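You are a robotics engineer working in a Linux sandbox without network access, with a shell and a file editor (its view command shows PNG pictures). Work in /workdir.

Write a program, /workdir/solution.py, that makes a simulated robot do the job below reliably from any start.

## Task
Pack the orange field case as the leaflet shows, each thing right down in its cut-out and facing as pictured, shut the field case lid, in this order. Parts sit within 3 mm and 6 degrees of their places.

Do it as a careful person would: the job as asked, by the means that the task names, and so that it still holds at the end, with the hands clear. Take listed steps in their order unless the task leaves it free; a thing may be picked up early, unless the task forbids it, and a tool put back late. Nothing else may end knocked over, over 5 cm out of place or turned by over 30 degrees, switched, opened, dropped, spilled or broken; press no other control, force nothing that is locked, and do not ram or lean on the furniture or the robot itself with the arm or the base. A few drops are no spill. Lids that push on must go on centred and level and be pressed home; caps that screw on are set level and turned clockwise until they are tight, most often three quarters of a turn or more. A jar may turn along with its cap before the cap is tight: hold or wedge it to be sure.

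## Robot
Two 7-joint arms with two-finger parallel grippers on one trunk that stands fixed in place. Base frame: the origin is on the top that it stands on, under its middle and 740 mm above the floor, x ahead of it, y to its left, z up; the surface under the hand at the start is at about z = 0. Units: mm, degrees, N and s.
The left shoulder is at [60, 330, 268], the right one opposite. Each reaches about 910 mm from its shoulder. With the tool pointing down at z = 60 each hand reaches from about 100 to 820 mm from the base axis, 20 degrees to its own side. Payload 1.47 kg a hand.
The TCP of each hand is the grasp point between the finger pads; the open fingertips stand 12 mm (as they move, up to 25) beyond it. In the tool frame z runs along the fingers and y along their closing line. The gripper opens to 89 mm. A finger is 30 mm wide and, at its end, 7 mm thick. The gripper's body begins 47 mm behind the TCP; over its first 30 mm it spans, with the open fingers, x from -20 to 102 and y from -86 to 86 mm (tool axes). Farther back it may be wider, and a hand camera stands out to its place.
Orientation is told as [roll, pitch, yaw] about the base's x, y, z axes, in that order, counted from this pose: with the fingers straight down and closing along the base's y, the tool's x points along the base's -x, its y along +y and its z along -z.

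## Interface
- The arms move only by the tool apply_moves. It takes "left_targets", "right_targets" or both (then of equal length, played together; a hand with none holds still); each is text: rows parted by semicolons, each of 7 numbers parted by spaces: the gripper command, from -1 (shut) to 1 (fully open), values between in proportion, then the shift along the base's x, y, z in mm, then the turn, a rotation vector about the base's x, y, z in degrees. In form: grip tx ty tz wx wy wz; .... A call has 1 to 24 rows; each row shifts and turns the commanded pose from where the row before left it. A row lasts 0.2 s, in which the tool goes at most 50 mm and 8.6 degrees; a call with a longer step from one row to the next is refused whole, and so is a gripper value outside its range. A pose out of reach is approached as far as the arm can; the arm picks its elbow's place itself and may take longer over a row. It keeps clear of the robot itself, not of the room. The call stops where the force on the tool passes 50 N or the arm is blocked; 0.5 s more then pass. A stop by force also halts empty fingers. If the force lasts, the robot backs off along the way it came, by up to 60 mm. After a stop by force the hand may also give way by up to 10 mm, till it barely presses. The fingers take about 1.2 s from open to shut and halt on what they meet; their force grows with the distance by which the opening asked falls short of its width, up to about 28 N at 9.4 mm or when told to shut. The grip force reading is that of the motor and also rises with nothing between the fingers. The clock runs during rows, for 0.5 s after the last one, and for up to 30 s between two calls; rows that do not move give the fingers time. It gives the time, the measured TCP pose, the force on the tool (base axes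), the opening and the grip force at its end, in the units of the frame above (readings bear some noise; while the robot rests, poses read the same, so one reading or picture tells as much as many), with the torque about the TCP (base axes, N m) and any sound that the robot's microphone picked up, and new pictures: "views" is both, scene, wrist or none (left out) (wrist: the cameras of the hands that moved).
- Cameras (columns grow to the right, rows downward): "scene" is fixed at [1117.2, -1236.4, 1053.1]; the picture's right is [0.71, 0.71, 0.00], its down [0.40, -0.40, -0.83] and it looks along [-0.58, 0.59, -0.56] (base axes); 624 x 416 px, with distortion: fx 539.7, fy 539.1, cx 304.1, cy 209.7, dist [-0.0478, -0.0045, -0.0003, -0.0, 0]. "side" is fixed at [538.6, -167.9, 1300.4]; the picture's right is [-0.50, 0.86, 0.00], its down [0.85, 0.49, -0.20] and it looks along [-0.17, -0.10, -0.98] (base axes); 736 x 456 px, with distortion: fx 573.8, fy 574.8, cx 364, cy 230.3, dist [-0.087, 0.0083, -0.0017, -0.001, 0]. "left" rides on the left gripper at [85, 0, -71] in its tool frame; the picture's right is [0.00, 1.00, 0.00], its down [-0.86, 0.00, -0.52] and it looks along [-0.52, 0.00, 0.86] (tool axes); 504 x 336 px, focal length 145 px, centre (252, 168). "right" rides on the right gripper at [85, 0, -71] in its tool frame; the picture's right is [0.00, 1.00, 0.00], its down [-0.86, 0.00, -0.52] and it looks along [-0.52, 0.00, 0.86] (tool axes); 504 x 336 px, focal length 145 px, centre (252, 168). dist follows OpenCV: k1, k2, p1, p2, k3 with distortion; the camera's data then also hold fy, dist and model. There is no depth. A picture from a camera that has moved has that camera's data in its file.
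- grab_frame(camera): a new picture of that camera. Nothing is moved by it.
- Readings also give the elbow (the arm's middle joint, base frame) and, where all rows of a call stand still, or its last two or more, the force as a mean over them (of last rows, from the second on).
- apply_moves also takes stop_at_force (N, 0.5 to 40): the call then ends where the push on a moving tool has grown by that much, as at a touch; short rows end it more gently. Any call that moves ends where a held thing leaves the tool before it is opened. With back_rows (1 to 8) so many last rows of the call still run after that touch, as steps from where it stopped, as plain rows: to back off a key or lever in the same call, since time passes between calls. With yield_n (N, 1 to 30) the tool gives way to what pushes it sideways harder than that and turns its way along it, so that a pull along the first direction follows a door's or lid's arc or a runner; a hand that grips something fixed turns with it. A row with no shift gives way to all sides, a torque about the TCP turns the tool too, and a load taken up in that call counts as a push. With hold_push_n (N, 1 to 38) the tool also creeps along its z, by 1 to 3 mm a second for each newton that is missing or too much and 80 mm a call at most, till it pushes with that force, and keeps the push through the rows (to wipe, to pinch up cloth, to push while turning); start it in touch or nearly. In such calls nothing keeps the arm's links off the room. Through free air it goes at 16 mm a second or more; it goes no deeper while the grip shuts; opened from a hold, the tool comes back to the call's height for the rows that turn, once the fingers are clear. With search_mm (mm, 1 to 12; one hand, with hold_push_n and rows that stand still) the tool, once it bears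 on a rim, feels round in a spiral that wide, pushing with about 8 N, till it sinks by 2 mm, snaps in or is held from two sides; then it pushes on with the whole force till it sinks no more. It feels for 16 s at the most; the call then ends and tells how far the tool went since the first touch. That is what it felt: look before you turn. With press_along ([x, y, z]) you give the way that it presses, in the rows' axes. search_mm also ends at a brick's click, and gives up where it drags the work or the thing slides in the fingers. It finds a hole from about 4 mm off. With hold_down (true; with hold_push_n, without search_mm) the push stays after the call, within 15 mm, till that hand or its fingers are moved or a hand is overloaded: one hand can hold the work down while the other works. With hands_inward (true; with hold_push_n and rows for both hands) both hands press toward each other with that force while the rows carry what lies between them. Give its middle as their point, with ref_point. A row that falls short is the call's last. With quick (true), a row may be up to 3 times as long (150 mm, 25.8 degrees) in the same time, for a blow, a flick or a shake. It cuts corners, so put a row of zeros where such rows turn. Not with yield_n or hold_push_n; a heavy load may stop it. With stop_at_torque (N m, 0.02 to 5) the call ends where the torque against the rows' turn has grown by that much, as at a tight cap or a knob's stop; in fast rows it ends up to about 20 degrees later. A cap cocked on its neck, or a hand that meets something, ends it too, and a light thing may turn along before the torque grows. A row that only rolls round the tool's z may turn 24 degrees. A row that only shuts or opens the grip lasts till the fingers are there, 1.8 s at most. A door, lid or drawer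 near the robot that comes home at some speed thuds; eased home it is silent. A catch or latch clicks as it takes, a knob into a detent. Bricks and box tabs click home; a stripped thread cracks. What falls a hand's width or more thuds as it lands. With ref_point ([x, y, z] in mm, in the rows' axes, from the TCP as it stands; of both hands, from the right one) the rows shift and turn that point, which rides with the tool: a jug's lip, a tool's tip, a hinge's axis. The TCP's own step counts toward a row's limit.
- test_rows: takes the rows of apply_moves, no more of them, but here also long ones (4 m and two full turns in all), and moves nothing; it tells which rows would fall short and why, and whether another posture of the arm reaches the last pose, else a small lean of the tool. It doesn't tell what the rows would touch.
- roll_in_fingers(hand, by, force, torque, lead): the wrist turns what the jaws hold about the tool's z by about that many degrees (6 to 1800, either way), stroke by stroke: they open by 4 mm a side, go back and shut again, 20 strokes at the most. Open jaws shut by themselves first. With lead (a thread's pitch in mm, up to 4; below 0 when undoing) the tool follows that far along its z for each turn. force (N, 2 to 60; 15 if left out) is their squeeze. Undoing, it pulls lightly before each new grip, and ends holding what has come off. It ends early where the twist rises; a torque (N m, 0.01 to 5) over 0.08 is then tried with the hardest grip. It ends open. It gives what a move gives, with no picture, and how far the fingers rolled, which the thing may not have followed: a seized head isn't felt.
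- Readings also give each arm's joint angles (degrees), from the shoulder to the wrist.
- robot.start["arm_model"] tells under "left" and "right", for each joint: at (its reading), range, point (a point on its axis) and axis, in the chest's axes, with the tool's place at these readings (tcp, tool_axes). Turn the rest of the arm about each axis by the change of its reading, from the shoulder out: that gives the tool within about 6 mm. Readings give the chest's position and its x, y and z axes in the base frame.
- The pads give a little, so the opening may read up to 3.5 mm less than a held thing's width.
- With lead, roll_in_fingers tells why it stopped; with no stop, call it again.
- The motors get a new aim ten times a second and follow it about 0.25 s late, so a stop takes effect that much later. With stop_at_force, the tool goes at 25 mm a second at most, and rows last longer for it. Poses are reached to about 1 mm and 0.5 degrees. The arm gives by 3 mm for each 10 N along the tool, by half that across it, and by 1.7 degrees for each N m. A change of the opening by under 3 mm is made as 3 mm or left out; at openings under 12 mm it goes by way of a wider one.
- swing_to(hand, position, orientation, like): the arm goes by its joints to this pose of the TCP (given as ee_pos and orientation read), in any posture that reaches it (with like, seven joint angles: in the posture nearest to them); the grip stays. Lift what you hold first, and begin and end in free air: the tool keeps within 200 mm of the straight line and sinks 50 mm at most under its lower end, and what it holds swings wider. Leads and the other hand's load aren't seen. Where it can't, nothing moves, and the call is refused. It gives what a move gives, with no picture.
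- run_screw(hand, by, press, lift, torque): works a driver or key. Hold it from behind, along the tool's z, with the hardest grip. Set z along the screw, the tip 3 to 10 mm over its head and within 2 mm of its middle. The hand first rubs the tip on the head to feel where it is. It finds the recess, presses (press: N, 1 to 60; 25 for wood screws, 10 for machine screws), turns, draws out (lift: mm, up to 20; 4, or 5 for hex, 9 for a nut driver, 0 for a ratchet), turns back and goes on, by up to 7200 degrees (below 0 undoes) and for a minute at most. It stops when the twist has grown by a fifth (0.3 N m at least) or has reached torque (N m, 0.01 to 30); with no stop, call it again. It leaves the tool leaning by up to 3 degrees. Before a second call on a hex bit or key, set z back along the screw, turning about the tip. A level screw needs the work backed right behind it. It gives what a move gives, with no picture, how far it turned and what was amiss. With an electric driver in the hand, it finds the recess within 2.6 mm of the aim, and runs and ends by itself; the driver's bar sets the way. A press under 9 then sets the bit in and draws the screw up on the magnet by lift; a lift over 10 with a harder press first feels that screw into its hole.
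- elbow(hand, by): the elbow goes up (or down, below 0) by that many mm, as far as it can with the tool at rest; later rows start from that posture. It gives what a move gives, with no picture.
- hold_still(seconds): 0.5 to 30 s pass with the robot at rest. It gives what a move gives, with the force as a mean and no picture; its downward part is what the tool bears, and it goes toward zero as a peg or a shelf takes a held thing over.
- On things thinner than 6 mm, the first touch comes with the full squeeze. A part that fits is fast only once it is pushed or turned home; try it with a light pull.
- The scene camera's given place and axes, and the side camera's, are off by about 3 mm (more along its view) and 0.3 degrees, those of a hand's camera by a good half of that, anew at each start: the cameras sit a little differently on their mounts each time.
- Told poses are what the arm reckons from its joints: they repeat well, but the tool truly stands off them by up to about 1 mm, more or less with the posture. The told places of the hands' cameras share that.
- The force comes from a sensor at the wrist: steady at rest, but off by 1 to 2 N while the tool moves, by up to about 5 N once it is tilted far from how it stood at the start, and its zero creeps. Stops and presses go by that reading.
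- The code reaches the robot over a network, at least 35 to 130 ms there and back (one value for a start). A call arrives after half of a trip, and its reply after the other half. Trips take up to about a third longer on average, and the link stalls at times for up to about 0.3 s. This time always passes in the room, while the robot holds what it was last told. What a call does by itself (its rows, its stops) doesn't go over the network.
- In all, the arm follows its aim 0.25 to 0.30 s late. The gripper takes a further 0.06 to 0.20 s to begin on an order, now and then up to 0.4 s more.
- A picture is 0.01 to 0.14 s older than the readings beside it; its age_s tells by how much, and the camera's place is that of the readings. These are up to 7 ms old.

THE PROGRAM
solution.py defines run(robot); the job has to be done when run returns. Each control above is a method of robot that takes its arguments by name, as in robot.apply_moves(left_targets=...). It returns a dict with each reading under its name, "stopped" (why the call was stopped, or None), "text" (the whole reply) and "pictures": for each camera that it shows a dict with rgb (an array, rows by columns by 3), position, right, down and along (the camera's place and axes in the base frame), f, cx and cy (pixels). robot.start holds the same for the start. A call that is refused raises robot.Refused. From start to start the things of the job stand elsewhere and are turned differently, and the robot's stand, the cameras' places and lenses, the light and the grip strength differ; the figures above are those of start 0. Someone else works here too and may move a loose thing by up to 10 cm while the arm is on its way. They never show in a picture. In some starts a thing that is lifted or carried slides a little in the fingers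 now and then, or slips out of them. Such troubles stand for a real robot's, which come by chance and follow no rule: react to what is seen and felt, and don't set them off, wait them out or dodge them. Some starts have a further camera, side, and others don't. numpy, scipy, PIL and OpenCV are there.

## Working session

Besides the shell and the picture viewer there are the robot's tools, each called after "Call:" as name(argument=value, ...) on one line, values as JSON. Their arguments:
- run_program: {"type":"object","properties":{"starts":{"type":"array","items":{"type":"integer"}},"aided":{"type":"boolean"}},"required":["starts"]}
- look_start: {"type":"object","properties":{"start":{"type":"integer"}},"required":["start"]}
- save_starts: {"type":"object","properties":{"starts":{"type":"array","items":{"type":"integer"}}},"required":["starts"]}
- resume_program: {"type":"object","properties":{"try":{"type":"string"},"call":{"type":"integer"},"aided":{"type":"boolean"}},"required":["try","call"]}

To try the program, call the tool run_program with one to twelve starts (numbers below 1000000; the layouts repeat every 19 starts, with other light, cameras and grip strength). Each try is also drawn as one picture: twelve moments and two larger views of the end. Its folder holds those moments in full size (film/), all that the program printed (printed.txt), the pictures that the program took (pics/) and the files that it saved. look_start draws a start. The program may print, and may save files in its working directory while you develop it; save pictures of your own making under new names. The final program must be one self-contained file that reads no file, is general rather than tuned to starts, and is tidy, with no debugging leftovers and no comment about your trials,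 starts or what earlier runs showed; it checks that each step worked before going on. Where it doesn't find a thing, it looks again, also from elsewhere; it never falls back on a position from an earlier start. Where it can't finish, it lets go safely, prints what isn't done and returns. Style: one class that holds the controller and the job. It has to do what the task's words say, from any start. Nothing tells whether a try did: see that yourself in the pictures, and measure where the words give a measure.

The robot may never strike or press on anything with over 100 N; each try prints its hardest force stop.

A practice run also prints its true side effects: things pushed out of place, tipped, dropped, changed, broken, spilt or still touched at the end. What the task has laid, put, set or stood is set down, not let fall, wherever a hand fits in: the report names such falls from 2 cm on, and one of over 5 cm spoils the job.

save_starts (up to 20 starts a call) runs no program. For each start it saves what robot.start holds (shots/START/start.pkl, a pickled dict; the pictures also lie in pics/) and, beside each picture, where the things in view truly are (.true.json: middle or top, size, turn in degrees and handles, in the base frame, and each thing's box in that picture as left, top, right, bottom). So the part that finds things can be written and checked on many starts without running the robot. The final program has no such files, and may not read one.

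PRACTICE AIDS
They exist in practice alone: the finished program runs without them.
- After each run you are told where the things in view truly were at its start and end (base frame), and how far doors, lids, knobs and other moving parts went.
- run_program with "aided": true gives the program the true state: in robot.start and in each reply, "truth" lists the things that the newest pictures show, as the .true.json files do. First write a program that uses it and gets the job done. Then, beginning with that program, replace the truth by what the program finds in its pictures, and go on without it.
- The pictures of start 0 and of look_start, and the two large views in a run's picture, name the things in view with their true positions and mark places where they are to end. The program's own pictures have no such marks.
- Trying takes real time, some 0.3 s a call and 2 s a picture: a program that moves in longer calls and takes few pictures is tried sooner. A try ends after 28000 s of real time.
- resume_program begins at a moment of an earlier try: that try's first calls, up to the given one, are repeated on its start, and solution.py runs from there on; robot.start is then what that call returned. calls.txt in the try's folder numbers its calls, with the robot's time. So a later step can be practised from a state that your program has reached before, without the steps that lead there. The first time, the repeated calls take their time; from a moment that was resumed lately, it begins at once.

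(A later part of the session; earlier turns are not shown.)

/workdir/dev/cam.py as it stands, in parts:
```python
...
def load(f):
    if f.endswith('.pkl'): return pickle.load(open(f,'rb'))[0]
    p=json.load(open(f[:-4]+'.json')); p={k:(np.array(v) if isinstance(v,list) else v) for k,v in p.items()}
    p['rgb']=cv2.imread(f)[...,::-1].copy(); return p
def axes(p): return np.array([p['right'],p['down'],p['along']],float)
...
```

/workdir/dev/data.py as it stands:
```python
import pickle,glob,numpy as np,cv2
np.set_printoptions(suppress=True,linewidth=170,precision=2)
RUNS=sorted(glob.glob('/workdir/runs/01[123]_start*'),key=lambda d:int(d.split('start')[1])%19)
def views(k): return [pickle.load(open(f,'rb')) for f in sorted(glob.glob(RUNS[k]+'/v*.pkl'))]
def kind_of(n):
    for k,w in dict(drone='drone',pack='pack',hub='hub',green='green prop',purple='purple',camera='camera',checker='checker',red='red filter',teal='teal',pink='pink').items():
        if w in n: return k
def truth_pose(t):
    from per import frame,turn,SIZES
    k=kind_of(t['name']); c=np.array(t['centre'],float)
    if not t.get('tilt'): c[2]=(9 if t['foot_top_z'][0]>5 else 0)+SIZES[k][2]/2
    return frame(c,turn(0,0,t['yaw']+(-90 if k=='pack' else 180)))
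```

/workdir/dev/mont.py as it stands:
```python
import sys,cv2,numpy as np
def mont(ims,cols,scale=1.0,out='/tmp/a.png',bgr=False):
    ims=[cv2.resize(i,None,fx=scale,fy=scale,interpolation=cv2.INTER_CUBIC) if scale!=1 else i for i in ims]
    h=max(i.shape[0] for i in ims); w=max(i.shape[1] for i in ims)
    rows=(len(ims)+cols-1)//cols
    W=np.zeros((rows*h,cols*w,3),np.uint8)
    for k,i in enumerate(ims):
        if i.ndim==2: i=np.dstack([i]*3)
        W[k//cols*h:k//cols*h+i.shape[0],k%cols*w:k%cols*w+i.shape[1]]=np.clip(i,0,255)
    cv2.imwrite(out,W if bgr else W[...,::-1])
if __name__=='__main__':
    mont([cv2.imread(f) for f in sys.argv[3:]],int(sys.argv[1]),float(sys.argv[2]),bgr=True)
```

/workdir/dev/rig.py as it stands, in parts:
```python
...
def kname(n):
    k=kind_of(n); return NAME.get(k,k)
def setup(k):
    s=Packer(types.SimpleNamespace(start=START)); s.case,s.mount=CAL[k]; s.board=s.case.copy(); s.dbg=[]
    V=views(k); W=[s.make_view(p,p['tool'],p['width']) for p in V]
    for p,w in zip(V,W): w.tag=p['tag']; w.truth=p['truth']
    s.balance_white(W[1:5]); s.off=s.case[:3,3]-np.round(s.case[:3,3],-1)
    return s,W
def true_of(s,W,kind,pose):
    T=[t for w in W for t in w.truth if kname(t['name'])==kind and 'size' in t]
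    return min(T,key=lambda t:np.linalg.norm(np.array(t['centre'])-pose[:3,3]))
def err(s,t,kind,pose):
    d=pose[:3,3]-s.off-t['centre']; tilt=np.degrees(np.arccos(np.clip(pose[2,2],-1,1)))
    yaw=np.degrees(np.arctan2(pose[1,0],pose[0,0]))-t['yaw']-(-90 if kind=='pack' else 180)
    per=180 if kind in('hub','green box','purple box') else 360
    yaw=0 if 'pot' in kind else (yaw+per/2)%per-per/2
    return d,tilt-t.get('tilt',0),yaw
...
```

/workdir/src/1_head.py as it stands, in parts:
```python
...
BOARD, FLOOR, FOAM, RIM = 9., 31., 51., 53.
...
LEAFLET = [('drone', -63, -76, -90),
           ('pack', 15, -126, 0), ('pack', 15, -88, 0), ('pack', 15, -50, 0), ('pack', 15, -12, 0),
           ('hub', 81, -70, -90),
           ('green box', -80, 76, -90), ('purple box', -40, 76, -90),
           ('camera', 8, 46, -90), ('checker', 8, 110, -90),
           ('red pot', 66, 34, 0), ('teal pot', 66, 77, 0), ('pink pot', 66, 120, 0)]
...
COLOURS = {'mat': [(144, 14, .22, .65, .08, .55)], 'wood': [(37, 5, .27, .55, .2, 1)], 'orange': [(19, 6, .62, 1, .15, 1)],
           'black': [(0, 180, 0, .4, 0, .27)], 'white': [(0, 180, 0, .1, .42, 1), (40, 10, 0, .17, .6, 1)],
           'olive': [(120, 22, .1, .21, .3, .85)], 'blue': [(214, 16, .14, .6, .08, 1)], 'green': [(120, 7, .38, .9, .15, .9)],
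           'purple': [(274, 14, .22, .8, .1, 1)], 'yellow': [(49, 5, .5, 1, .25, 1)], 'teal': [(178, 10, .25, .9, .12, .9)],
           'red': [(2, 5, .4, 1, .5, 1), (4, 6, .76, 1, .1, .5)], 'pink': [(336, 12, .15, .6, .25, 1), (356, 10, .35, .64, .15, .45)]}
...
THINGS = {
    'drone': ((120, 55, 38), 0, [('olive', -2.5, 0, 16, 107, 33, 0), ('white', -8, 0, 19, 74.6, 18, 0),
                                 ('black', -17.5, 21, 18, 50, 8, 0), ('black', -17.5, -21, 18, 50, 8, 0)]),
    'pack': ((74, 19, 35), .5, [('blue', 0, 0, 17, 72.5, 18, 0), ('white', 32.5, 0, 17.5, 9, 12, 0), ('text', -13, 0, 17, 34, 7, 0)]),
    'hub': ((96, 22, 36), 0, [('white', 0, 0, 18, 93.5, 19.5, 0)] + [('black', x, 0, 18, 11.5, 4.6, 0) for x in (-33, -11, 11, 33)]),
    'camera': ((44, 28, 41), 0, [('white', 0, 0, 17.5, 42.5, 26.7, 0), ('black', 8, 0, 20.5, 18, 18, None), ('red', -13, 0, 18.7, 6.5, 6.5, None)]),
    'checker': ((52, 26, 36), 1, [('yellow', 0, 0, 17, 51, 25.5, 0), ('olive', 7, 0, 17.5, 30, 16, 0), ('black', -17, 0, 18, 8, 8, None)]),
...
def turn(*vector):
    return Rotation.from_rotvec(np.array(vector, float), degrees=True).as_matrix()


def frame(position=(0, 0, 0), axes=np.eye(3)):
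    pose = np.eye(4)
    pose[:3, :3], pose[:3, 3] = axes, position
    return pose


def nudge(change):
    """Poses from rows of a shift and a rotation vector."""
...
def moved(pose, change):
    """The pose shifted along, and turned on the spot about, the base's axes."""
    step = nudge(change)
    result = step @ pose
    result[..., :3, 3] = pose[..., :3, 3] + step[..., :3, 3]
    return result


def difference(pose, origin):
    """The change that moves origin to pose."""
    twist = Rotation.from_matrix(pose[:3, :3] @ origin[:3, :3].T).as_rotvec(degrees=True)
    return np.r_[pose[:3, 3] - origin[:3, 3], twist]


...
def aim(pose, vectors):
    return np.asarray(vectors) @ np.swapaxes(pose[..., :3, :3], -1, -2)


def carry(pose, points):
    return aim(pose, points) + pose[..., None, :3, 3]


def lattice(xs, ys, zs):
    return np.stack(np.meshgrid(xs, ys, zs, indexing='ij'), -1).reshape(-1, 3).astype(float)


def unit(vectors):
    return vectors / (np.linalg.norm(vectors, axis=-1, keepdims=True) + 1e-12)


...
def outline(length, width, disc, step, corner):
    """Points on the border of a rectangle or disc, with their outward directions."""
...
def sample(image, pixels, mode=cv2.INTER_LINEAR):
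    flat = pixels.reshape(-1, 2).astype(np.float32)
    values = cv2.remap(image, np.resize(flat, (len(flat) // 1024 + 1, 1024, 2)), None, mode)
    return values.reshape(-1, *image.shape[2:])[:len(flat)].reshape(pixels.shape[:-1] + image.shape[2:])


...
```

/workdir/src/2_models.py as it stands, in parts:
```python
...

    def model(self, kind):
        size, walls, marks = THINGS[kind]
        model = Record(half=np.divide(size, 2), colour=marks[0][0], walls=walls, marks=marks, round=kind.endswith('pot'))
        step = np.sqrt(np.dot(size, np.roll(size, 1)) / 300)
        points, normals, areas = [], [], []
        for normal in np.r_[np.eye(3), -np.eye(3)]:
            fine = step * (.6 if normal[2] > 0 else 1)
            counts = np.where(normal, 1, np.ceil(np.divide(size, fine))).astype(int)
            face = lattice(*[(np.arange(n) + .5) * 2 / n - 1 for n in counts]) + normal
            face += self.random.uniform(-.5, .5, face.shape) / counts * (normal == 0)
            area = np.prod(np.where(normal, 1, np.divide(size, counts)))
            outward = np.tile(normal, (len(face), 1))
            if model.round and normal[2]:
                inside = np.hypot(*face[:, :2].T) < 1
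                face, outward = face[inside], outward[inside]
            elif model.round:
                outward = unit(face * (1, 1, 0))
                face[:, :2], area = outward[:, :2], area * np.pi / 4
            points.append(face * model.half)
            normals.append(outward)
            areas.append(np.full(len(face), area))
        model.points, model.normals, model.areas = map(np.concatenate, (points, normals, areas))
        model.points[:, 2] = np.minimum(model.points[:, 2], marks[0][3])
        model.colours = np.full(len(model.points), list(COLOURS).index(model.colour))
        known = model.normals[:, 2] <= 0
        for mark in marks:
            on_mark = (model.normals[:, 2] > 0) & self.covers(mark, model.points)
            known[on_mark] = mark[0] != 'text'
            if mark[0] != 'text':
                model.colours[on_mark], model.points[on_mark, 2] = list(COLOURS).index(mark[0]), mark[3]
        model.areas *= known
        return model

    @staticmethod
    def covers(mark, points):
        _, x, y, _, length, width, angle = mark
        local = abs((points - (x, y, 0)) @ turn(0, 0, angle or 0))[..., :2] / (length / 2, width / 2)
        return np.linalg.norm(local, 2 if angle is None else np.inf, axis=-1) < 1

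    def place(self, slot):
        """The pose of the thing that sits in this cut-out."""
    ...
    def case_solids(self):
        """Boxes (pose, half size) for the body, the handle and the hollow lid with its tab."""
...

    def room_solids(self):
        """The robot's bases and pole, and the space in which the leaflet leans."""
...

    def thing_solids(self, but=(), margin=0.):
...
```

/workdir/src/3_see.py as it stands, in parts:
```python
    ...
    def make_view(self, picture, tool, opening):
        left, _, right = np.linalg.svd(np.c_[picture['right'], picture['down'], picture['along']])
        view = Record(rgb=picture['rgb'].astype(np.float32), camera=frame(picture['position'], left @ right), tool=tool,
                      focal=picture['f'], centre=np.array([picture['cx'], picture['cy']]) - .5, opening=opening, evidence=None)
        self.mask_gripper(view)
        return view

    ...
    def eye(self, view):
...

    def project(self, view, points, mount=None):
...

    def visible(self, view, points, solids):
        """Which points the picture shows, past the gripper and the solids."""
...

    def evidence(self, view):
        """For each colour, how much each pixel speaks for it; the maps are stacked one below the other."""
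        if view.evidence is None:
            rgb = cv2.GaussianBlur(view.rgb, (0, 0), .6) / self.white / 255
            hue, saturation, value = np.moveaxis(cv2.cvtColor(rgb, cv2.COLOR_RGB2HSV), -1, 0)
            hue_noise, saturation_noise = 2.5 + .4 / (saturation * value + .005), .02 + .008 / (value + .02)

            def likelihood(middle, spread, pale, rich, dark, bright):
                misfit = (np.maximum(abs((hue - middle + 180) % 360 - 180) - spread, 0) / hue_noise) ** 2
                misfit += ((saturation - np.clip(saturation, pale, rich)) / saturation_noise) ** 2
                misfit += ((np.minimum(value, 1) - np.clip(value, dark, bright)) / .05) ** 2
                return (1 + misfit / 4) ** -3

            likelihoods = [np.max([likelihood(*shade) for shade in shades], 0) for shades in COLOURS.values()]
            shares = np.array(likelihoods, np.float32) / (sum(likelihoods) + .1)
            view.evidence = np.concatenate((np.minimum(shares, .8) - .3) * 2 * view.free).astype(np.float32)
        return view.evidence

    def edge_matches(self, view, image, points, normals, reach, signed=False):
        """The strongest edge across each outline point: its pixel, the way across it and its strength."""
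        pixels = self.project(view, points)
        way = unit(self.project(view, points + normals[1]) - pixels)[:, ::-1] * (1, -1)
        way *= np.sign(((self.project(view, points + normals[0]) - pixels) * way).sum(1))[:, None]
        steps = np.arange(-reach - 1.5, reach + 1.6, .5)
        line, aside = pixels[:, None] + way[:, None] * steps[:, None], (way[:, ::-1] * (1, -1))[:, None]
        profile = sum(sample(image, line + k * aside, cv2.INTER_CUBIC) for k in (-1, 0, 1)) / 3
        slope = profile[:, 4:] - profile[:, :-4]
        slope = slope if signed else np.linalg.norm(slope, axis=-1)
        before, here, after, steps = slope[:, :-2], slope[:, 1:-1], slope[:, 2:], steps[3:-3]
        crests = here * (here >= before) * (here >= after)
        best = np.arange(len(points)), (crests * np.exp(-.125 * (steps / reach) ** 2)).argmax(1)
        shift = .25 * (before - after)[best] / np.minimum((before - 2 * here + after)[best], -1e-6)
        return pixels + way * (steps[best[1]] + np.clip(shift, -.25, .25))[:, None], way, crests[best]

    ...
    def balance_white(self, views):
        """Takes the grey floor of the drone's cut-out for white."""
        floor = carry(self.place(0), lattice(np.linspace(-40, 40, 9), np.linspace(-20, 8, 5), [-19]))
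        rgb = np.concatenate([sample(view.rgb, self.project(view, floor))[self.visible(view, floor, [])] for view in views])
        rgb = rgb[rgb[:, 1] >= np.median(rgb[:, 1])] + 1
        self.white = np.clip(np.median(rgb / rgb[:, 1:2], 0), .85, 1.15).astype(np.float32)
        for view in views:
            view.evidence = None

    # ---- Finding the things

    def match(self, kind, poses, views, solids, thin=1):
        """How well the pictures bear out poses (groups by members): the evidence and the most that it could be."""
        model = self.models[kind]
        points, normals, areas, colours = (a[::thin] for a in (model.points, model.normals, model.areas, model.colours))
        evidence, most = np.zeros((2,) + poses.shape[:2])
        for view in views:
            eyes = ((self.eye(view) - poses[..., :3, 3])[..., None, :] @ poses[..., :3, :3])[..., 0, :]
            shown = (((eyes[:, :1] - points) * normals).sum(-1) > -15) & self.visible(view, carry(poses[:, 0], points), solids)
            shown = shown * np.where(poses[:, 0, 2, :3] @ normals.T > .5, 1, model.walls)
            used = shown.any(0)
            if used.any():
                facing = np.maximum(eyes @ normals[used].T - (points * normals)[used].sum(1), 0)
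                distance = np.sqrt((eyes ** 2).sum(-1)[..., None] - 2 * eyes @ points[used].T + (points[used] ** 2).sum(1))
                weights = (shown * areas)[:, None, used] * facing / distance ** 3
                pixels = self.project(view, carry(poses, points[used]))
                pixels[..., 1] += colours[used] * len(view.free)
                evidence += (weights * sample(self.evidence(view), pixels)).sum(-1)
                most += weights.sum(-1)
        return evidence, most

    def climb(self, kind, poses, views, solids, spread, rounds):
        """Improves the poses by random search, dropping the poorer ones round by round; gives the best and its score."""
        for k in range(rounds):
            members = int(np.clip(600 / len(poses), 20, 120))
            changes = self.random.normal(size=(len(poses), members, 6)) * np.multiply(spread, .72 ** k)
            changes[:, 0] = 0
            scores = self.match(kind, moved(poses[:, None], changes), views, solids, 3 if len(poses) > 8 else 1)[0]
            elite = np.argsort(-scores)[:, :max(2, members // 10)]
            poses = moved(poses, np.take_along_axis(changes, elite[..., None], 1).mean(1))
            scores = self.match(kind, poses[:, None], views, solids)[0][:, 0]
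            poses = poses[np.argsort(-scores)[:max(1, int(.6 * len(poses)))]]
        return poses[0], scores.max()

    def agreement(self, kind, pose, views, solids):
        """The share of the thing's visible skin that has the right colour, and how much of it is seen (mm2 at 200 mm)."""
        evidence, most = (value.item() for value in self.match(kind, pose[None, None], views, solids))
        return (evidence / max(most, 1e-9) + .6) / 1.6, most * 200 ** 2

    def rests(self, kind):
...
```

```bash
cd /workdir/src; python - <<'E'
s=open('1_head.py').read()
s=s.replace("('black', 8, 0, 20.5, 18, 18, None)","('black', 8, 0, 19, 18, 18, None)")
open('1_head.py','w').write(s)
s=open('2_models.py').read()
a=s.index('    def model('); b=s.index('    @staticmethod\n    def covers')
s=s[:a]+'''    def model(self, kind):
        size, walls, marks = THINGS[kind]
        model = Record(half=np.divide(size, 2), colour=marks[0][0], walls=walls, marks=marks, round=kind.endswith('pot'))
        self.add_skin(model)
        self.add_top(model)
        flips = [turn(0, 0, 0), turn(180, 0, 0)]
        model.lookalikes = [flip @ turn(0, 0, yaw) for flip in flips for yaw in (range(0, 180, 30) if model.round else (0, 180))]
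        two_ways = kind == 'hub' or kind.endswith('box')
        model.equals = [turn(0, 0, yaw) for yaw in (range(0, 360, 15) if model.round else (0, 180) if two_ways else (0,))]
        lying = [(90, 0, 0)] if model.round else [(90, 0, 0), (-90, 0, 0), (0, 90, 0), (0, -90, 0)]
        model.rests = [turn(*vector) for vector in [(0, 0, 0)] + lying]
        return model

    def add_skin(self, model):
        """Points all over the thing, with their normals, areas and colours."""
        size, parts = 2 * model.half, []
        step = np.sqrt(size @ np.roll(size, 1) / 300)
        for normal in np.r_[np.eye(3), -np.eye(3)]:
            counts = np.where(normal, 1, np.ceil(size / step / (.6 if normal[2] > 0 else 1))).astype(int)
            face = lattice(*[(np.arange(n) + .5) * 2 / n - 1 for n in counts]) + normal
            face += self.random.uniform(-.5, .5, face.shape) / counts * (normal == 0)
            area, outward = np.prod(np.where(normal, 1, size / counts)), np.tile(normal, (len(face), 1))
            if model.round and normal[2]:
                face, outward = (part[np.hypot(*face[:, :2].T) < 1] for part in (face, outward))
            elif model.round:
                outward = unit(face * (1, 1, 0))
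                face[:, :2], area = outward[:, :2], area * np.pi / 4
            parts.append((face * model.half, outward, np.full(len(face), area)))
        model.points, model.normals, model.areas = (np.concatenate(part) for part in zip(*parts))
        model.points[:, 2] = np.minimum(model.points[:, 2], model.marks[0][3])
        model.palette = list(dict.fromkeys(mark[0] for mark in model.marks))
        model.colours = np.zeros(len(model.points), int)
        known = model.normals[:, 2] <= 0
        for mark in model.marks:
            on_mark = (model.normals[:, 2] > 0) & self.covers(mark, model.points)
            known[on_mark], model.colours[on_mark], model.points[on_mark, 2] = True, model.palette.index(mark[0]), mark[3]
        model.areas *= known

    def add_top(self, model):
        """The outlines on the thing's top, and its pattern of light and dark marks."""
        parts = []
        for k, (colour, x, y, z, length, width, angle) in enumerate(model.marks):
            if colour != 'text':
                points, normals = outline(length, width, angle is None, 3, 2.5)
                pose = frame((x, y, z), turn(0, 0, angle or 0))
                parts.append((carry(pose, points), aim(pose, normals), np.full(len(points), min(k, 1))))
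        model.edges = [np.concatenate(part) for part in zip(*parts)]
        xs, ys = (np.arange(-half, half + 1) for half in np.ceil(model.half[:2] * (.85 if model.round else 1)))
        model.face = lattice(xs, ys, [model.marks[-1][3]]).reshape(len(xs), len(ys), 3)
        pattern = sum(self.covers(mark, model.face) * (-1. if mark[0] in ('black', 'red') else 1.) for mark in model.marks[1:])
        model.pattern = cv2.GaussianBlur(np.float32(pattern), (0, 0), 1)[3:-3, 3:-3]

'''+s[b:]
open('2_models.py','w').write(s)
s=open('3_see.py').read()
s=s.replace("opening=opening, evidence=None)","opening=opening, shares=None, kind=None)").replace("            view.evidence = None\n","            view.shares = view.kind = None\n")
a=s.index('    def evidence'); b=s.index('    def edge_matches')
s=s[:a]+'''    def classify(self, view):
        """For each colour, the chance that a pixel is of it."""
        rgb = cv2.GaussianBlur(view.rgb, (0, 0), .6) / self.white / 255
        hue, saturation, value = np.moveaxis(cv2.cvtColor(rgb, cv2.COLOR_RGB2HSV), -1, 0)
        hue_noise, saturation_noise = 2.5 + .4 / (saturation * value + .005), .02 + .008 / (value + .02)

        def likelihood(middle, spread, pale, rich, dark, bright):
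            misfit = (np.maximum(abs((hue - middle + 180) % 360 - 180) - spread, 0) / hue_noise) ** 2
            misfit += ((saturation - np.clip(saturation, pale, rich)) / saturation_noise) ** 2
            misfit += ((np.minimum(value, 1) - np.clip(value, dark, bright)) / .05) ** 2
            return (1 + misfit / 4) ** -3

        likelihoods = {name: np.max([likelihood(*shade) for shade in shades], 0) for name, shades in COLOURS.items()}
        total = sum(likelihoods.values()) + .1
        return {name: np.float16(np.minimum(part / total / .8, 1)) for name, part in likelihoods.items()}

    def evidence(self, view, kind):
        """How much each pixel speaks for each colour of the thing, from -0.6 to 1: one map below the other."""
        if view.kind != kind:
            view.shares = view.shares or self.classify(view)
            model = self.models[kind]
            body = np.float32(view.shares[model.colour])
            if model.colour == 'white':
                self.blank_floors(view, kind, body)
            text = cv2.morphologyEx(body, cv2.MORPH_CLOSE, np.ones((11, 11)))
            maps = [body] + [text if name == 'text' else np.maximum(view.shares[name], .85 * body) for name in model.palette[1:]]
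            view.kind, view.evidence = kind, np.concatenate((1.6 * np.array(maps, np.float32) - .6) * view.free)
        return view.evidence

    def blank_floors(self, view, kind, image):
        """Takes the pale floors of the other things' cut-outs out of the reckoning."""
        floors = np.zeros(image.shape, np.uint8)
        for slot, (other, *_) in enumerate(LEAFLET):
            if other != kind:
                half = self.models[other].half
                corners = carry(self.place(slot), lattice([-half[0], half[0]], [-half[1], half[1]], [FOAM - FLOOR - half[2]]))
                cv2.fillConvexPoly(floors, cv2.convexHull(np.int32(self.project(view, corners).round())), 1)
        image[floors > 0] = np.minimum(image[floors > 0], .375)

'''+s[b:]
a=s.index('    # ---- Finding the things')
s=s[:a]+'''    # ---- Finding the things

    def match(self, kind, poses, views, solids, thin=1):
        """How well the pictures bear out poses (groups by members): the evidence and the most that it could be."""
        model = self.models[kind]
        points, normals, areas, colours = (a[::thin] for a in (model.points, model.normals, model.areas, model.colours))
        evidence, most = np.zeros((2,) + poses.shape[:2])
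        for view in views:
            eyes = ((self.eye(view) - poses[..., :3, 3])[..., None, :] @ poses[..., :3, :3])[..., 0, :]
            shown = (((eyes[:, :1] - points) * normals).sum(-1) > -15) & self.visible(view, carry(poses[:, 0], points), solids)
            shown = shown * np.where(poses[:, 0, 2, :3] @ normals.T > .5, 1, model.walls) * areas
            used = shown.any(0)
            if used.any():
                facing = np.maximum(eyes @ normals[used].T - (points * normals)[used].sum(1), 0)
                squared = (eyes ** 2).sum(-1)[..., None] - 2 * eyes @ points[used].T + (points[used] ** 2).sum(1)
                weights = shown[:, None, used] * facing / (squared * np.sqrt(squared))
                pixels = self.project(view, carry(poses, points[used]))
                pixels[..., 1] += colours[used] * len(view.free)
                evidence += (weights * sample(self.evidence(view, kind), pixels)).sum(-1)
                most += weights.sum(-1)
        return evidence, most

    def climb(self, kind, poses, views, solids, spread, rounds):
        """Improves the poses by random search, dropping the poorer ones round by round, and gives the best."""
        for k in range(rounds):
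            members = int(np.clip(500 / len(poses), 20, 120))
            changes = self.random.normal(size=(len(poses), members, 6)) * np.multiply(spread, .75 ** k)
            changes[:, 0] = 0
            scores = self.match(kind, moved(poses[:, None], changes), views, solids, 3 if len(poses) > 5 else 1)[0]
            elite = np.argsort(-scores)[:, :members // 10]
            poses = moved(poses, np.take_along_axis(changes, elite[..., None], 1).mean(1))
            if k and len(poses) > 1:
                scores = self.match(kind, poses[:, None], views, solids)[0][:, 0]
                poses = poses[np.argsort(-scores)[:int(.6 * len(poses))]]
        return poses[0]

    def agreement(self, kind, pose, views, solids):
        """The share of the thing's visible skin that has the right colour, and that skin's mean area in a picture (mm2)."""
        evidence, most = (value.item() for value in self.match(kind, pose[None, None], views, solids))
        nearness = sum(1 / ((self.eye(view) - pose[:3, 3]) ** 2).sum() for view in views)
        return (evidence / max(most, 1e-9) + .6) / 1.6, most / max(nearness, 1e-9)

    def height(self, kind, pose):
        """From the thing's middle down to its lowest point."""
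        model, up = self.models[kind], abs(pose[..., 2, :3])
        if model.round:
            return model.half[0] * np.hypot(up[..., 0], up[..., 1]) + model.half[2] * up[..., 2]
        return up @ model.half

    def ground(self, points):
        """The height of what lies under each point: foam, board or table."""
        tops = (self.case, (105, 150)), (self.board, (140, 390))
        return np.select([(abs((points - pose[:3, 3]) @ pose[:3, :2]) < half).all(-1) for pose, half in tops], [FOAM, BOARD])

    def resting_poses(self, kind, place):
        model = self.models[kind]
        poses = np.array([frame(place, turn(0, 0, yaw) @ axes) for k, axes in enumerate(model.rests) if k in (0, 1, 3)
                          for yaw in range(0, 360 // len(model.equals) if k == 0 else 180, 20)])
        poses[:, 2, 3] = self.ground(place) + self.height(kind, poses)
        return poses

    def seeds(self, kind, views, around, radius):
        """Yields the places where the thing's colour shows from all sides, the likeliest first."""
        model, cell = self.models[kind], 5.
        xs, ys = (np.arange(max(middle - radius, low), min(middle + radius, high), cell)
                  for middle, low, high in zip(around, self.board[:2, 3] - (230, 520), self.board[:2, 3] + (215, 520)))
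        points = lattice(xs, ys, [15] if model.walls else np.unique(2 * model.half)).reshape(len(xs), len(ys), -1, 3)
        points[..., 2] += self.ground(points)
        votes, weights = np.zeros((2,) + points.shape[:-1], np.float32)
        for view in views:
            maps = self.evidence(view, kind).reshape(-1, *view.free.shape)
            image = maps[[k for k, name in enumerate(model.palette) if k == 0 or name != 'black']].max(0)
            if kind != 'drone':
                image = cv2.morphologyEx(maps[0], cv2.MORPH_CLOSE, np.ones((5, 5)))
            weight = self.visible(view, points, self.case_solids()[:3]) * 200 ** 2 / ((points - self.eye(view)) ** 2).sum(-1)
            votes += weight * (sample(image, self.project(view, points)) + .6)
            weights += weight
        near, wide = (cv2.GaussianBlur(votes / (weights + .4), (0, 0), sigma).reshape(votes.shape) for sigma in (1.4, 8))
        votes = near - wide * (0 if model.walls else 1.5)
        votes[(self.gaps(points, self.thing_solids()) < 6) | (self.gaps(points, self.room_solids()) < 12)] = 0
        while votes.max() > .2:
            place = points[np.unravel_index(votes.argmax(), votes.shape)]
            votes[np.linalg.norm(points[..., :2] - place[:2], axis=-1) < 25 + .3 * model.half[0]] = 0
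            yield place

    def halo(self, kind, pose, views):
        """The share of the thing's colour in what lies around it."""
        corners, inside, around = carry(pose, lattice(*[(-half - 1, half + 1) for half in self.models[kind].half])), 0., 1e-9
        for view in views:
            hull = cv2.convexHull(np.float32(self.project(view, corners)))[:, 0]
            border = np.concatenate([np.linspace(a, b, int(np.linalg.norm(b - a) / 2) + 1, False) for a, b in zip(hull, np.roll(hull, 1, 0))])
            pixels = np.clip(border + 3 * unit(border - hull.mean(0)), 0, np.subtract(view.free.shape[::-1], 1))
            inside += (sample(self.evidence(view, kind), pixels) > .1).sum()
            around += sample(view.free, pixels).sum()
        return inside / around

    def occluders(self, place, but=(), margin=2.):
        return [solid for solid in self.case_solids() + self.thing_solids(but, margin) if self.gaps(place, [solid]) < 130]

    def search(self, kind, views, around, radius):
        """The best pose for a thing of this kind that isn't known yet, or None."""
        model, best = self.models[kind], (40, None)
        for _, seed in zip(range(5), self.seeds(kind, views, around, radius)):
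            solids = self.occluders(seed, margin=4)
            near = sorted((view for view in views if self.visible(view, seed[None], self.case_solids())[0]),
                          key=lambda view: np.linalg.norm(self.eye(view) - seed))[:4]
            pose = self.climb(kind, self.resting_poses(kind, seed), near, solids, (.3 * model.half[0] + 3,) * 2 + (3, 4, 4, 9), 10)
            share, area = self.agreement(kind, pose, near, solids)
            share -= 1.5 * self.halo(kind, pose, near) if model.colour == 'white' else 0
            self.dbg.append((kind, seed, share, area, pose))
            if (share - .55) * area > best[0]:
                best = (share - .55) * area, pose
            if share > .72 and model.colour != 'white':
                break
        return best[1]

    def mark_score(self, kind, pose, views, solids):
        """Above zero if the marks show where the pose has them, below if they are missing, zero if that side isn't seen."""
        model, score = self.models[kind], 0.
        face, pattern = carry(pose, model.face), model.pattern - model.pattern.mean()
        for view in views:
            slant = unit(self.eye(view) - face.mean((0, 1))) @ pose[:3, 2]
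            if slant > .25 and self.visible(view, face[3:-3:3, 3:-3:3], solids).mean() > .75:
                patch = np.log(sample(view.rgb, self.project(view, face)).min(-1) + 10)
                likeness = cv2.matchTemplate(patch, pattern, cv2.TM_CCOEFF_NORMED)
                contrast = cv2.matchTemplate(patch, pattern, cv2.TM_CCORR) / (pattern ** 2).sum()
                score += min(2 * slant - .3, 1) * (np.minimum(likeness, contrast / .3).max() - .4)
        return score

    def fit_top(self, kind, pose, views, solids, freedom, reaches=(2.5, 1.5)):
        """Fits the outlines on the thing's top, changing the pose in its own frame as freely as told.

        Gives the pose and the share of the outlines that fit."""
        local, normals, marked = self.models[kind].edges

        def misfits(x):
            rows = [((self.project(view, carry(pose @ nudge(x[:6] * freedom), local[used])) - seen) * way).sum(1) + x[6 + marked[used]]
                    for view, (used, seen, way, _) in zip(views, matches)]
            return np.concatenate(rows + [x[:6] * .3, x[6:] * 2])

        for reach in reaches:
            points, out, matches = carry(pose, local), aim(pose, normals), []
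            for view in views:
                seen, way, strength = self.edge_matches(view, view.rgb, points, (out, np.cross(out, pose[:3, 2])), reach)
                shown = self.visible(view, points, solids) & (unit(self.eye(view) - points) @ pose[:3, 2] > .3)
                used = shown & (strength > 25)
                matches.append((used, seen[used], way[used], shown.sum()))
            fit = least_squares(misfits, np.zeros(8), loss='soft_l1', f_scale=reach / 8, max_nfev=15)
            pose = pose @ nudge(fit.x[:6] * freedom)
        self.dbg_fit = fit, matches
        return pose, (abs(fit.fun[:-8]) < .7).sum() / max(sum(match[3] for match in matches), 12)

    def levelled(self, kind, pose):
        """The same pose resting flat on the table, the board, the foam or a cut-out's floor; None if it leans."""
        up = pose[2, :3]
        axis = np.eye(3)[abs(up).argmax()] * np.sign(up)
        if self.models[kind].round and abs(up[2]) < .7:
            axis = unit(up * (1, 1, 0))
        lean = np.cross(pose[:3, :3] @ axis, (0, 0, 1))
        flat = moved(pose, [0, 0, 0, *np.degrees(np.arcsin(np.linalg.norm(lean))) * unit(lean)])
        levels = np.array([0, BOARD, FLOOR, FOAM]) + self.height(kind, flat)
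        flat[2, 3] = levels[abs(levels - pose[2, 3]).argmin()]
        change = difference(flat, pose)
        return flat if abs(change[2]) < 4 and np.linalg.norm(change[3:]) < (9 if self.models[kind].round else 4) else None

    def measure(self, thing, views):
        """Settles the thing's pose from near pictures; tells whether it is there and whether its facing is certain."""
        kind, model, solids = thing.kind, self.models[thing.kind], self.occluders(thing.pose[:3, 3], [thing])
        poses = np.r_[[thing.pose] * 4, self.resting_poses(kind, thing.pose[:3, 3])]
        pose = self.climb(kind, poses, views, solids, (4, 4, 3, 5, 5, 7), 12)
        poses = [pose @ frame((0, 0, (model.marks[0][3] - model.half[2]) / 2 * (1 - axes[2, 2])), axes) for axes in model.lookalikes]
        scores = np.array([self.mark_score(kind, pose, views, solids) for pose in poses])
        pose = poses[scores.argmax()]
        rivals = [score for other, score in zip(poses, scores) if not self.same_way(kind, pose, other, 60)]
        margin = scores.max() - max(rivals)
        pose = self.climb(kind, pose[None], views, solids, (1.5, 1.5, 1.5, 2.5, 2.5, 2.5), 6)
        upright = pose[2, 2] > .7
        if upright and not model.round:
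            pose = self.fit_top(kind, pose, views, solids, np.full(6, 3.))[0]
        self.dbg_free = pose
        flat = self.levelled(kind, pose)
        if flat is not None and upright:
            pose = self.fit_top(kind, flat, views, solids, np.array([3., 3, 0, 0, 0, 3]))[0]
        elif flat is not None:
            pose = self.climb(kind, flat[None], views, solids, (1.5, 1.5, 0, 0, 0, 2.5), 6)
        share, area = self.agreement(kind, pose, views, solids)
        self.dbg = share, area, margin, flat is not None, scores.max()
        if share < .6 or area < 150:
            return False, False
        thing.pose = pose
        return True, margin > .2

    def same_way(self, kind, pose, other, degrees):
        return any(np.linalg.norm(difference(pose @ frame(axes=axes), other)[3:]) < degrees for axes in self.models[kind].equals)

    @staticmethod
    def gaps(points, solids):
        """The distance from each point to the nearest solid, below zero inside one."""
        gap = np.full(points.shape[:-1], 999.)
        for pose, half in solids:
            beyond = abs((points - pose[:3, 3]) @ pose[:3, :3]) - half
            gap = np.minimum(gap, np.linalg.norm(np.maximum(beyond, 0), axis=-1) + np.minimum(beyond.max(-1), 0))
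        return gap

'''
open('3_see.py','w').write(s)
E
cd ../dev; cat > p2.py <<'E'
from rig import *
from multiprocessing import Pool
cv2.setNumThreads(1)
def job(k):
    s,W=setup(k); S=[w for w in W if w.tag in('case','survey')]; t0=time.time(); o=[]
    for kind in sorted([l[0] for l in LEAFLET],key=lambda k:THINGS[k][1]==0):
        s.dbg=[]; pose=s.search(kind,S,s.board[:2,3],600)
        if pose is None: o.append('  %d %s NONE %s'%(k,kind,[(d[1].round().tolist(),round(float(d[2]),2)) for d in s.dbg])); continue
        s.things.append(Record(kind=kind,pose=pose)); t=true_of(s,W,kind,pose); d,ti,ya=err(s,t,kind,pose)
        sh=[x[2] for x in s.dbg if x[4] is pose][0]
        if abs(d).max()>6 or abs(ti)>15 or sh<.68: o.append('  %d %-10s T%d d %s tilt %.0f yaw %.0f  %s'%(k,kind,t.get('tilt',0),d.round(),ti,ya,' '.join('%.2f/%d'%(x[2],x[3]) for x in s.dbg)))
    pickle.dump([(t.kind,t.pose) for t in s.things],open('/tmp/things%d.pkl'%k,'wb'))
    return '%d %.0fs '%(k,time.time()-t0)+''.join('\n'+x for x in o)+('\n' if o else '')
if __name__=='__main__':
    with Pool(2) as p:
        for r in p.imap(job,eval(sys.argv[1])): print(r,end='')
E
export OMP_NUM_THREADS=1 OPENBLAS_NUM_THREADS=1; python p2.py "range(19)"
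```

```text
0 17s 1 17s 
  1 drone      T7 d [-2.  0. -6.] tilt -6 yaw 4  0.37/0 0.37/0 0.48/4278 0.37/0 0.69/3337
2 18s 
  2 drone NONE [([575.0, -564.0, 120.0], 0.37), ([575.0, -434.0, 120.0], 0.37), ([580.0, -499.0, 55.0], 0.37), ([445.0, -274.0, 171.0], 0.4), ([485.0, -49.0, 47.0], 0.28)]
  2 camera     T0 d [-1.  3. -3.] tilt 92 yaw -175  0.68/1235 0.63/862 0.71/807 0.57/1454 0.33/1477
3 13s 
  3 hub        T0 d [-1.  2. -8.] tilt 4 yaw -1  0.30/1241 0.96/1795 0.98/2076 0.40/1911 0.54/572
4 15s 
  4 hub        T0 d [-1.  2. -9.] tilt 1 yaw 0  0.38/2626 0.86/1527 0.95/2006 0.67/984 0.76/553
  4 camera     T19 d [ -33. -548.   -0.] tilt -18 yaw 180  0.55/1707 0.58/857 0.57/798 0.59/1039 0.52/1174
5 15s 
  5 camera     T0 d [ 1. -0. -3.] tilt 87 yaw 4  0.71/1289 0.62/632 0.61/860 0.54/1107 0.51/1079
6 19s 
  6 teal pot   T0 d [1. 2. 2.] tilt 1 yaw 0  0.61/900
  6 drone NONE [([395.0, -70.0, 47.0], 0.37), ([450.0, -280.0, 171.0], 0.41), ([545.0, -440.0, 47.0], 0.37), ([565.0, -485.0, 38.0], 0.37), ([560.0, -540.0, 129.0], 0.37)]
7 26s 8 16s 9 20s 10 19s 
  10 hub        T0 d [-2.  6. -8.] tilt 13 yaw 3  0.43/1193 0.89/1537 0.97/2047 0.51/1859 0.49/895
11 21s 12 18s 13 18s 14 16s 15 13s 
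  15 camera     T15 d [ 1. -2. -6.] tilt 71 yaw 175  0.62/1635 0.57/871 0.58/784 0.26/640 0.30/579
16 18s 17 17s 
  17 green box  T0 d [-2. -9. -3.] tilt 4 yaw -3  0.70/2726 0.66/3051 0.69/3595 0.49/2180 0.65/3128
  17 drone NONE [([525.0, 39.0, 120.0], 0.37), ([395.0, -281.0, 171.0], 0.4), ([545.0, -1.0, 38.0], 0.37), ([530.0, -221.0, 38.0], 0.37), ([530.0, -271.0, 38.0], 0.37)]
18 19s 
```

```bash
cd /workdir/src; python - <<'E'
s=open('1_head.py').read()
s=s.replace("           'olive': [(120","           'grey': [(55, 30, 0, .24, .22, .45)], 'olive': [(120")
open('1_head.py','w').write(s)
s=open('3_see.py').read()
a=s.index('    def evidence'); b=s.index('    def blank_floors')
s=s[:a]+'''    def evidence(self, view, kind):
        """How much each pixel speaks for each colour of the thing, and last for its walls: one map below the other."""
        if view.kind != kind:
            view.shares = view.shares or self.classify(view)
            model = self.models[kind]
            body = walls = np.float32(view.shares[model.colour])
            if model.colour == 'white':
                walls = np.minimum(body + view.shares['grey'], 1)
                self.blank_floors(view, kind, [body, walls])
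            text = cv2.morphologyEx(body, cv2.MORPH_CLOSE, np.ones((11, 11)))
            maps = [body] + [text if name == 'text' else np.maximum(view.shares[name], .85 * body) for name in model.palette[1:]]
            maps = 1.6 * np.float32(maps + [walls]) - .6
            maps[-1] *= np.where(maps[-1] > 0, max(model.walls, .6), max(model.walls, .05))
            view.kind, view.evidence = kind, np.concatenate(maps * view.free)
        return view.evidence

'''+s[b:]
s=s.replace("def blank_floors(self, view, kind, image)","def blank_floors(self, view, kind, images)").replace("        image[floors > 0] = np.minimum(image[floors > 0], .375)","        for image in images:\n            image[floors > 0] = np.minimum(image[floors > 0], .375)")
s=s.replace("def match(self, kind, poses, views, solids, thin=1):","def match(self, kind, poses, views, solids, thin=1, walls=1.):")
s=s.replace("""        evidence, most = np.zeros((2,) + poses.shape[:2])
""","""        upward = poses[:, 0, 2, :3] @ normals.T > .5
        areas, colours = areas * np.where(upward, 1, walls), np.where(upward, colours, len(model.palette))
        evidence, most = np.zeros((2,) + poses.shape[:2])
""").replace("""            shown = shown * np.where(poses[:, 0, 2, :3] @ normals.T > .5, 1, model.walls) * areas
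""","").replace("weights = shown[:, None, used] * facing","weights = (shown * areas)[:, None, used] * facing").replace("pixels[..., 1] += colours[used] * len","pixels[..., 1] += colours[:, None, used] * len")
s=s.replace("self.match(kind, pose[None, None], views, solids))","self.match(kind, pose[None, None], views, solids, walls=self.models[kind].walls // 1))")
a=s.index("            maps = self.evidence(view, kind).reshape"); b=s.index("            weight = self.visible(view, points, self.case_solids()[:3])")
s=s[:a]+"            image = cv2.morphologyEx(self.evidence(view, kind)[:len(view.free)], cv2.MORPH_CLOSE, np.ones((7, 7)))\n"+s[b:]
open('3_see.py','w').write(s)
E
cd ../dev; cat > p3.py <<'E'
from rig import *
from multiprocessing import Pool
cv2.setNumThreads(1)
def job(k):
    s,W=setup(k); s.things=[Record(kind=a,pose=b) for a,b in pickle.load(open('/tmp/things%d.pkl'%k,'rb'))]; o=[]
    for th in s.things:
        C=[w for w in W if w.tag.startswith('close') and kname(w.tag)==th.kind and np.linalg.norm(s.eye(w)-th.pose[:3,3])<215 and s.visible(w,th.pose[None,:3,3],[])[0]]
        if len(C)<2: continue
        C=C[:3] if th.pose[2,2]<.7 else C[:2]
        t0=time.time(); r=s.measure(th,C); t=true_of(s,C,th.kind,th.pose); d,ti,ya=err(s,t,th.kind,th.pose); f=err(s,t,th.kind,s.dbg_free)
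        out=float((th.pose[:3,3]-s.case[:3,3])[:2]@th.pose[:2,2])
        o.append((k,th.kind,t.get('tilt',0),r,d,ti,ya,s.dbg,f,time.time()-t0,out))
    return o
if __name__=='__main__':
    with Pool(2) as p: R=sum(p.map(job,eval(sys.argv[1])),[])
    pickle.dump(R,open('/tmp/R.pkl','wb'))
    for k,kind,T,r,d,ti,ya,g,f,t,out in R:
        if T or not all(r) or abs(d).max()>1.6 or abs(ti)>1 or abs(ya)>1.5: print('%2d %-10s T%2d %d%d d %5.1f %5.1f %5.1f tilt %5.1f yaw %6.1f share %.2f area %4d margin %.2f flat %d sc %.2f'%(k,kind,T,*r,*d,ti,ya,*g),'in' if T==90 and out<0 else '')
    for kind in THINGS:
        A=np.array([[*r[4],r[6],*r[8][0],r[8][1],r[7][0],r[7][2]] for r in R if r[1]==kind and not r[2] and r[7][3] and abs(r[5])<1]); print('%-10s'%kind,len(A),'med',np.median(A[:,[2,6,7]],0),'sd',A[:,:7].std(0),'maxtilt %.1f'%A[:,7].max(),'min',A[:,8:].min(0))
    print(np.mean([r[9] for r in R]))
E
export OMP_NUM_THREADS=1 OPENBLAS_NUM_THREADS=1; python p2.py "range(19)"; echo; python p3.py "range(19)"
```

```text
multiprocessing.pool.RemoteTraceback: 
"""
Traceback (most recent call last):
  File "/workdir/dev/p2.py", line 7, in job
    s.dbg=[]; pose=s.search(kind,S,s.board[:2,3],600)
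                   ~~~~~~~~^^^^^^^^^^^^^^^^^^^^^^^^^^
  File "/tmp/built.py", line 505, in search
    for _, seed in zip(range(5), self.seeds(kind, views, around, radius)):
                   ~~~^^^^^^^^^^^^^^^^^^^^^^^^^^^^^^^^^^^^^^^^^^^^^^^^^^^
  File "/tmp/built.py", line 476, in seeds
    image = cv2.morphologyEx(self.evidence(view, kind)[:len(view.free)], cv2.MORPH_CLOSE, np.ones((7, 7)))
                             ~~~~~~~~~~~~~^^^^^^^^^^^^
  File "/tmp/built.py", line 306, in evidence
    self.blank_floors(view, kind, [body, walls])
    ~~~~~~~~~~~~~~~~~^^^^^^^^^^^^^^^^^^^^^^^^^^^
  File "/tmp/built.py", line 316, in blank_floors
    floors = np.zeros(image.shape, np.uint8)
                      ^^^^^
UnboundLocalError: cannot access local variable 'image' where it is not associated with a value
"""

The above exception was the direct cause of the following exception:

Traceback (most recent call last):
  File "/workdir/dev/p2.py", line 16, in <module>
    for r in p.imap(job,eval(sys.argv[1])): print(r,end='')
             ~~~~~~^^^^^^^^^^^^^^^^^^^^^^^
UnboundLocalError: cannot access local variable 'image' where it is not associated with a value
multiprocessing.pool.RemoteTraceback: 
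"""
Traceback (most recent call last):
  File "/workdir/dev/p3.py", line 10, in job
    t0=time.time(); r=s.measure(th,C); t=true_of(s,C,th.kind,th.pose); d,ti,ya=err(s,t,th.kind,th.pose); f=err(s,t,th.kind,s.dbg_free)
                      ~~~~~~~~~^^^^^^
  File "/tmp/built.py", line 572, in measure
    pose = self.climb(kind, poses, views, solids, (4, 4, 3, 5, 5, 7), 12)
  File "/tmp/built.py", line 434, in climb
    scores = self.match(kind, moved(poses[:, None], changes), views, solids, 3 if len(poses) > 5 else 1)[0]
             ~~~~~~~~~~^^^^^^^^^^^^^^^^^^^^^^^^^^^^^^^^^^^^^^^^^^^^^^^^^^^^^^^^^^^^^^^^^^^^^^^^^^^^^^^^^
  File "/tmp/built.py", line 424, in match
    evidence += (weights * sample(self.evidence(view, kind), pixels)).sum(-1)
                                  ~~~~~~~~~~~~~^^^^^^^^^^^^
  File "/tmp/built.py", line 306, in evidence
    self.blank_floors(view, kind, [body, walls])
    ~~~~~~~~~~~~~~~~~^^^^^^^^^^^^^^^^^^^^^^^^^^^
  File "/tmp/built.py", line 316, in blank_floors
    floors = np.zeros(image.shape, np.uint8)
                      ^^^^^
UnboundLocalError: cannot access local variable 'image' where it is not associated with a value
"""

The above exception was the direct cause of the following exception:

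Traceback (most recent call last):
  File "/workdir/dev/p3.py", line 15, in <module>
    with Pool(2) as p: R=sum(p.map(job,eval(sys.argv[1])),[])
                             ~~~~~^^^^^^^^^^^^^^^^^^^^^^^
UnboundLocalError: cannot access local variable 'image' where it is not associated with a value
```

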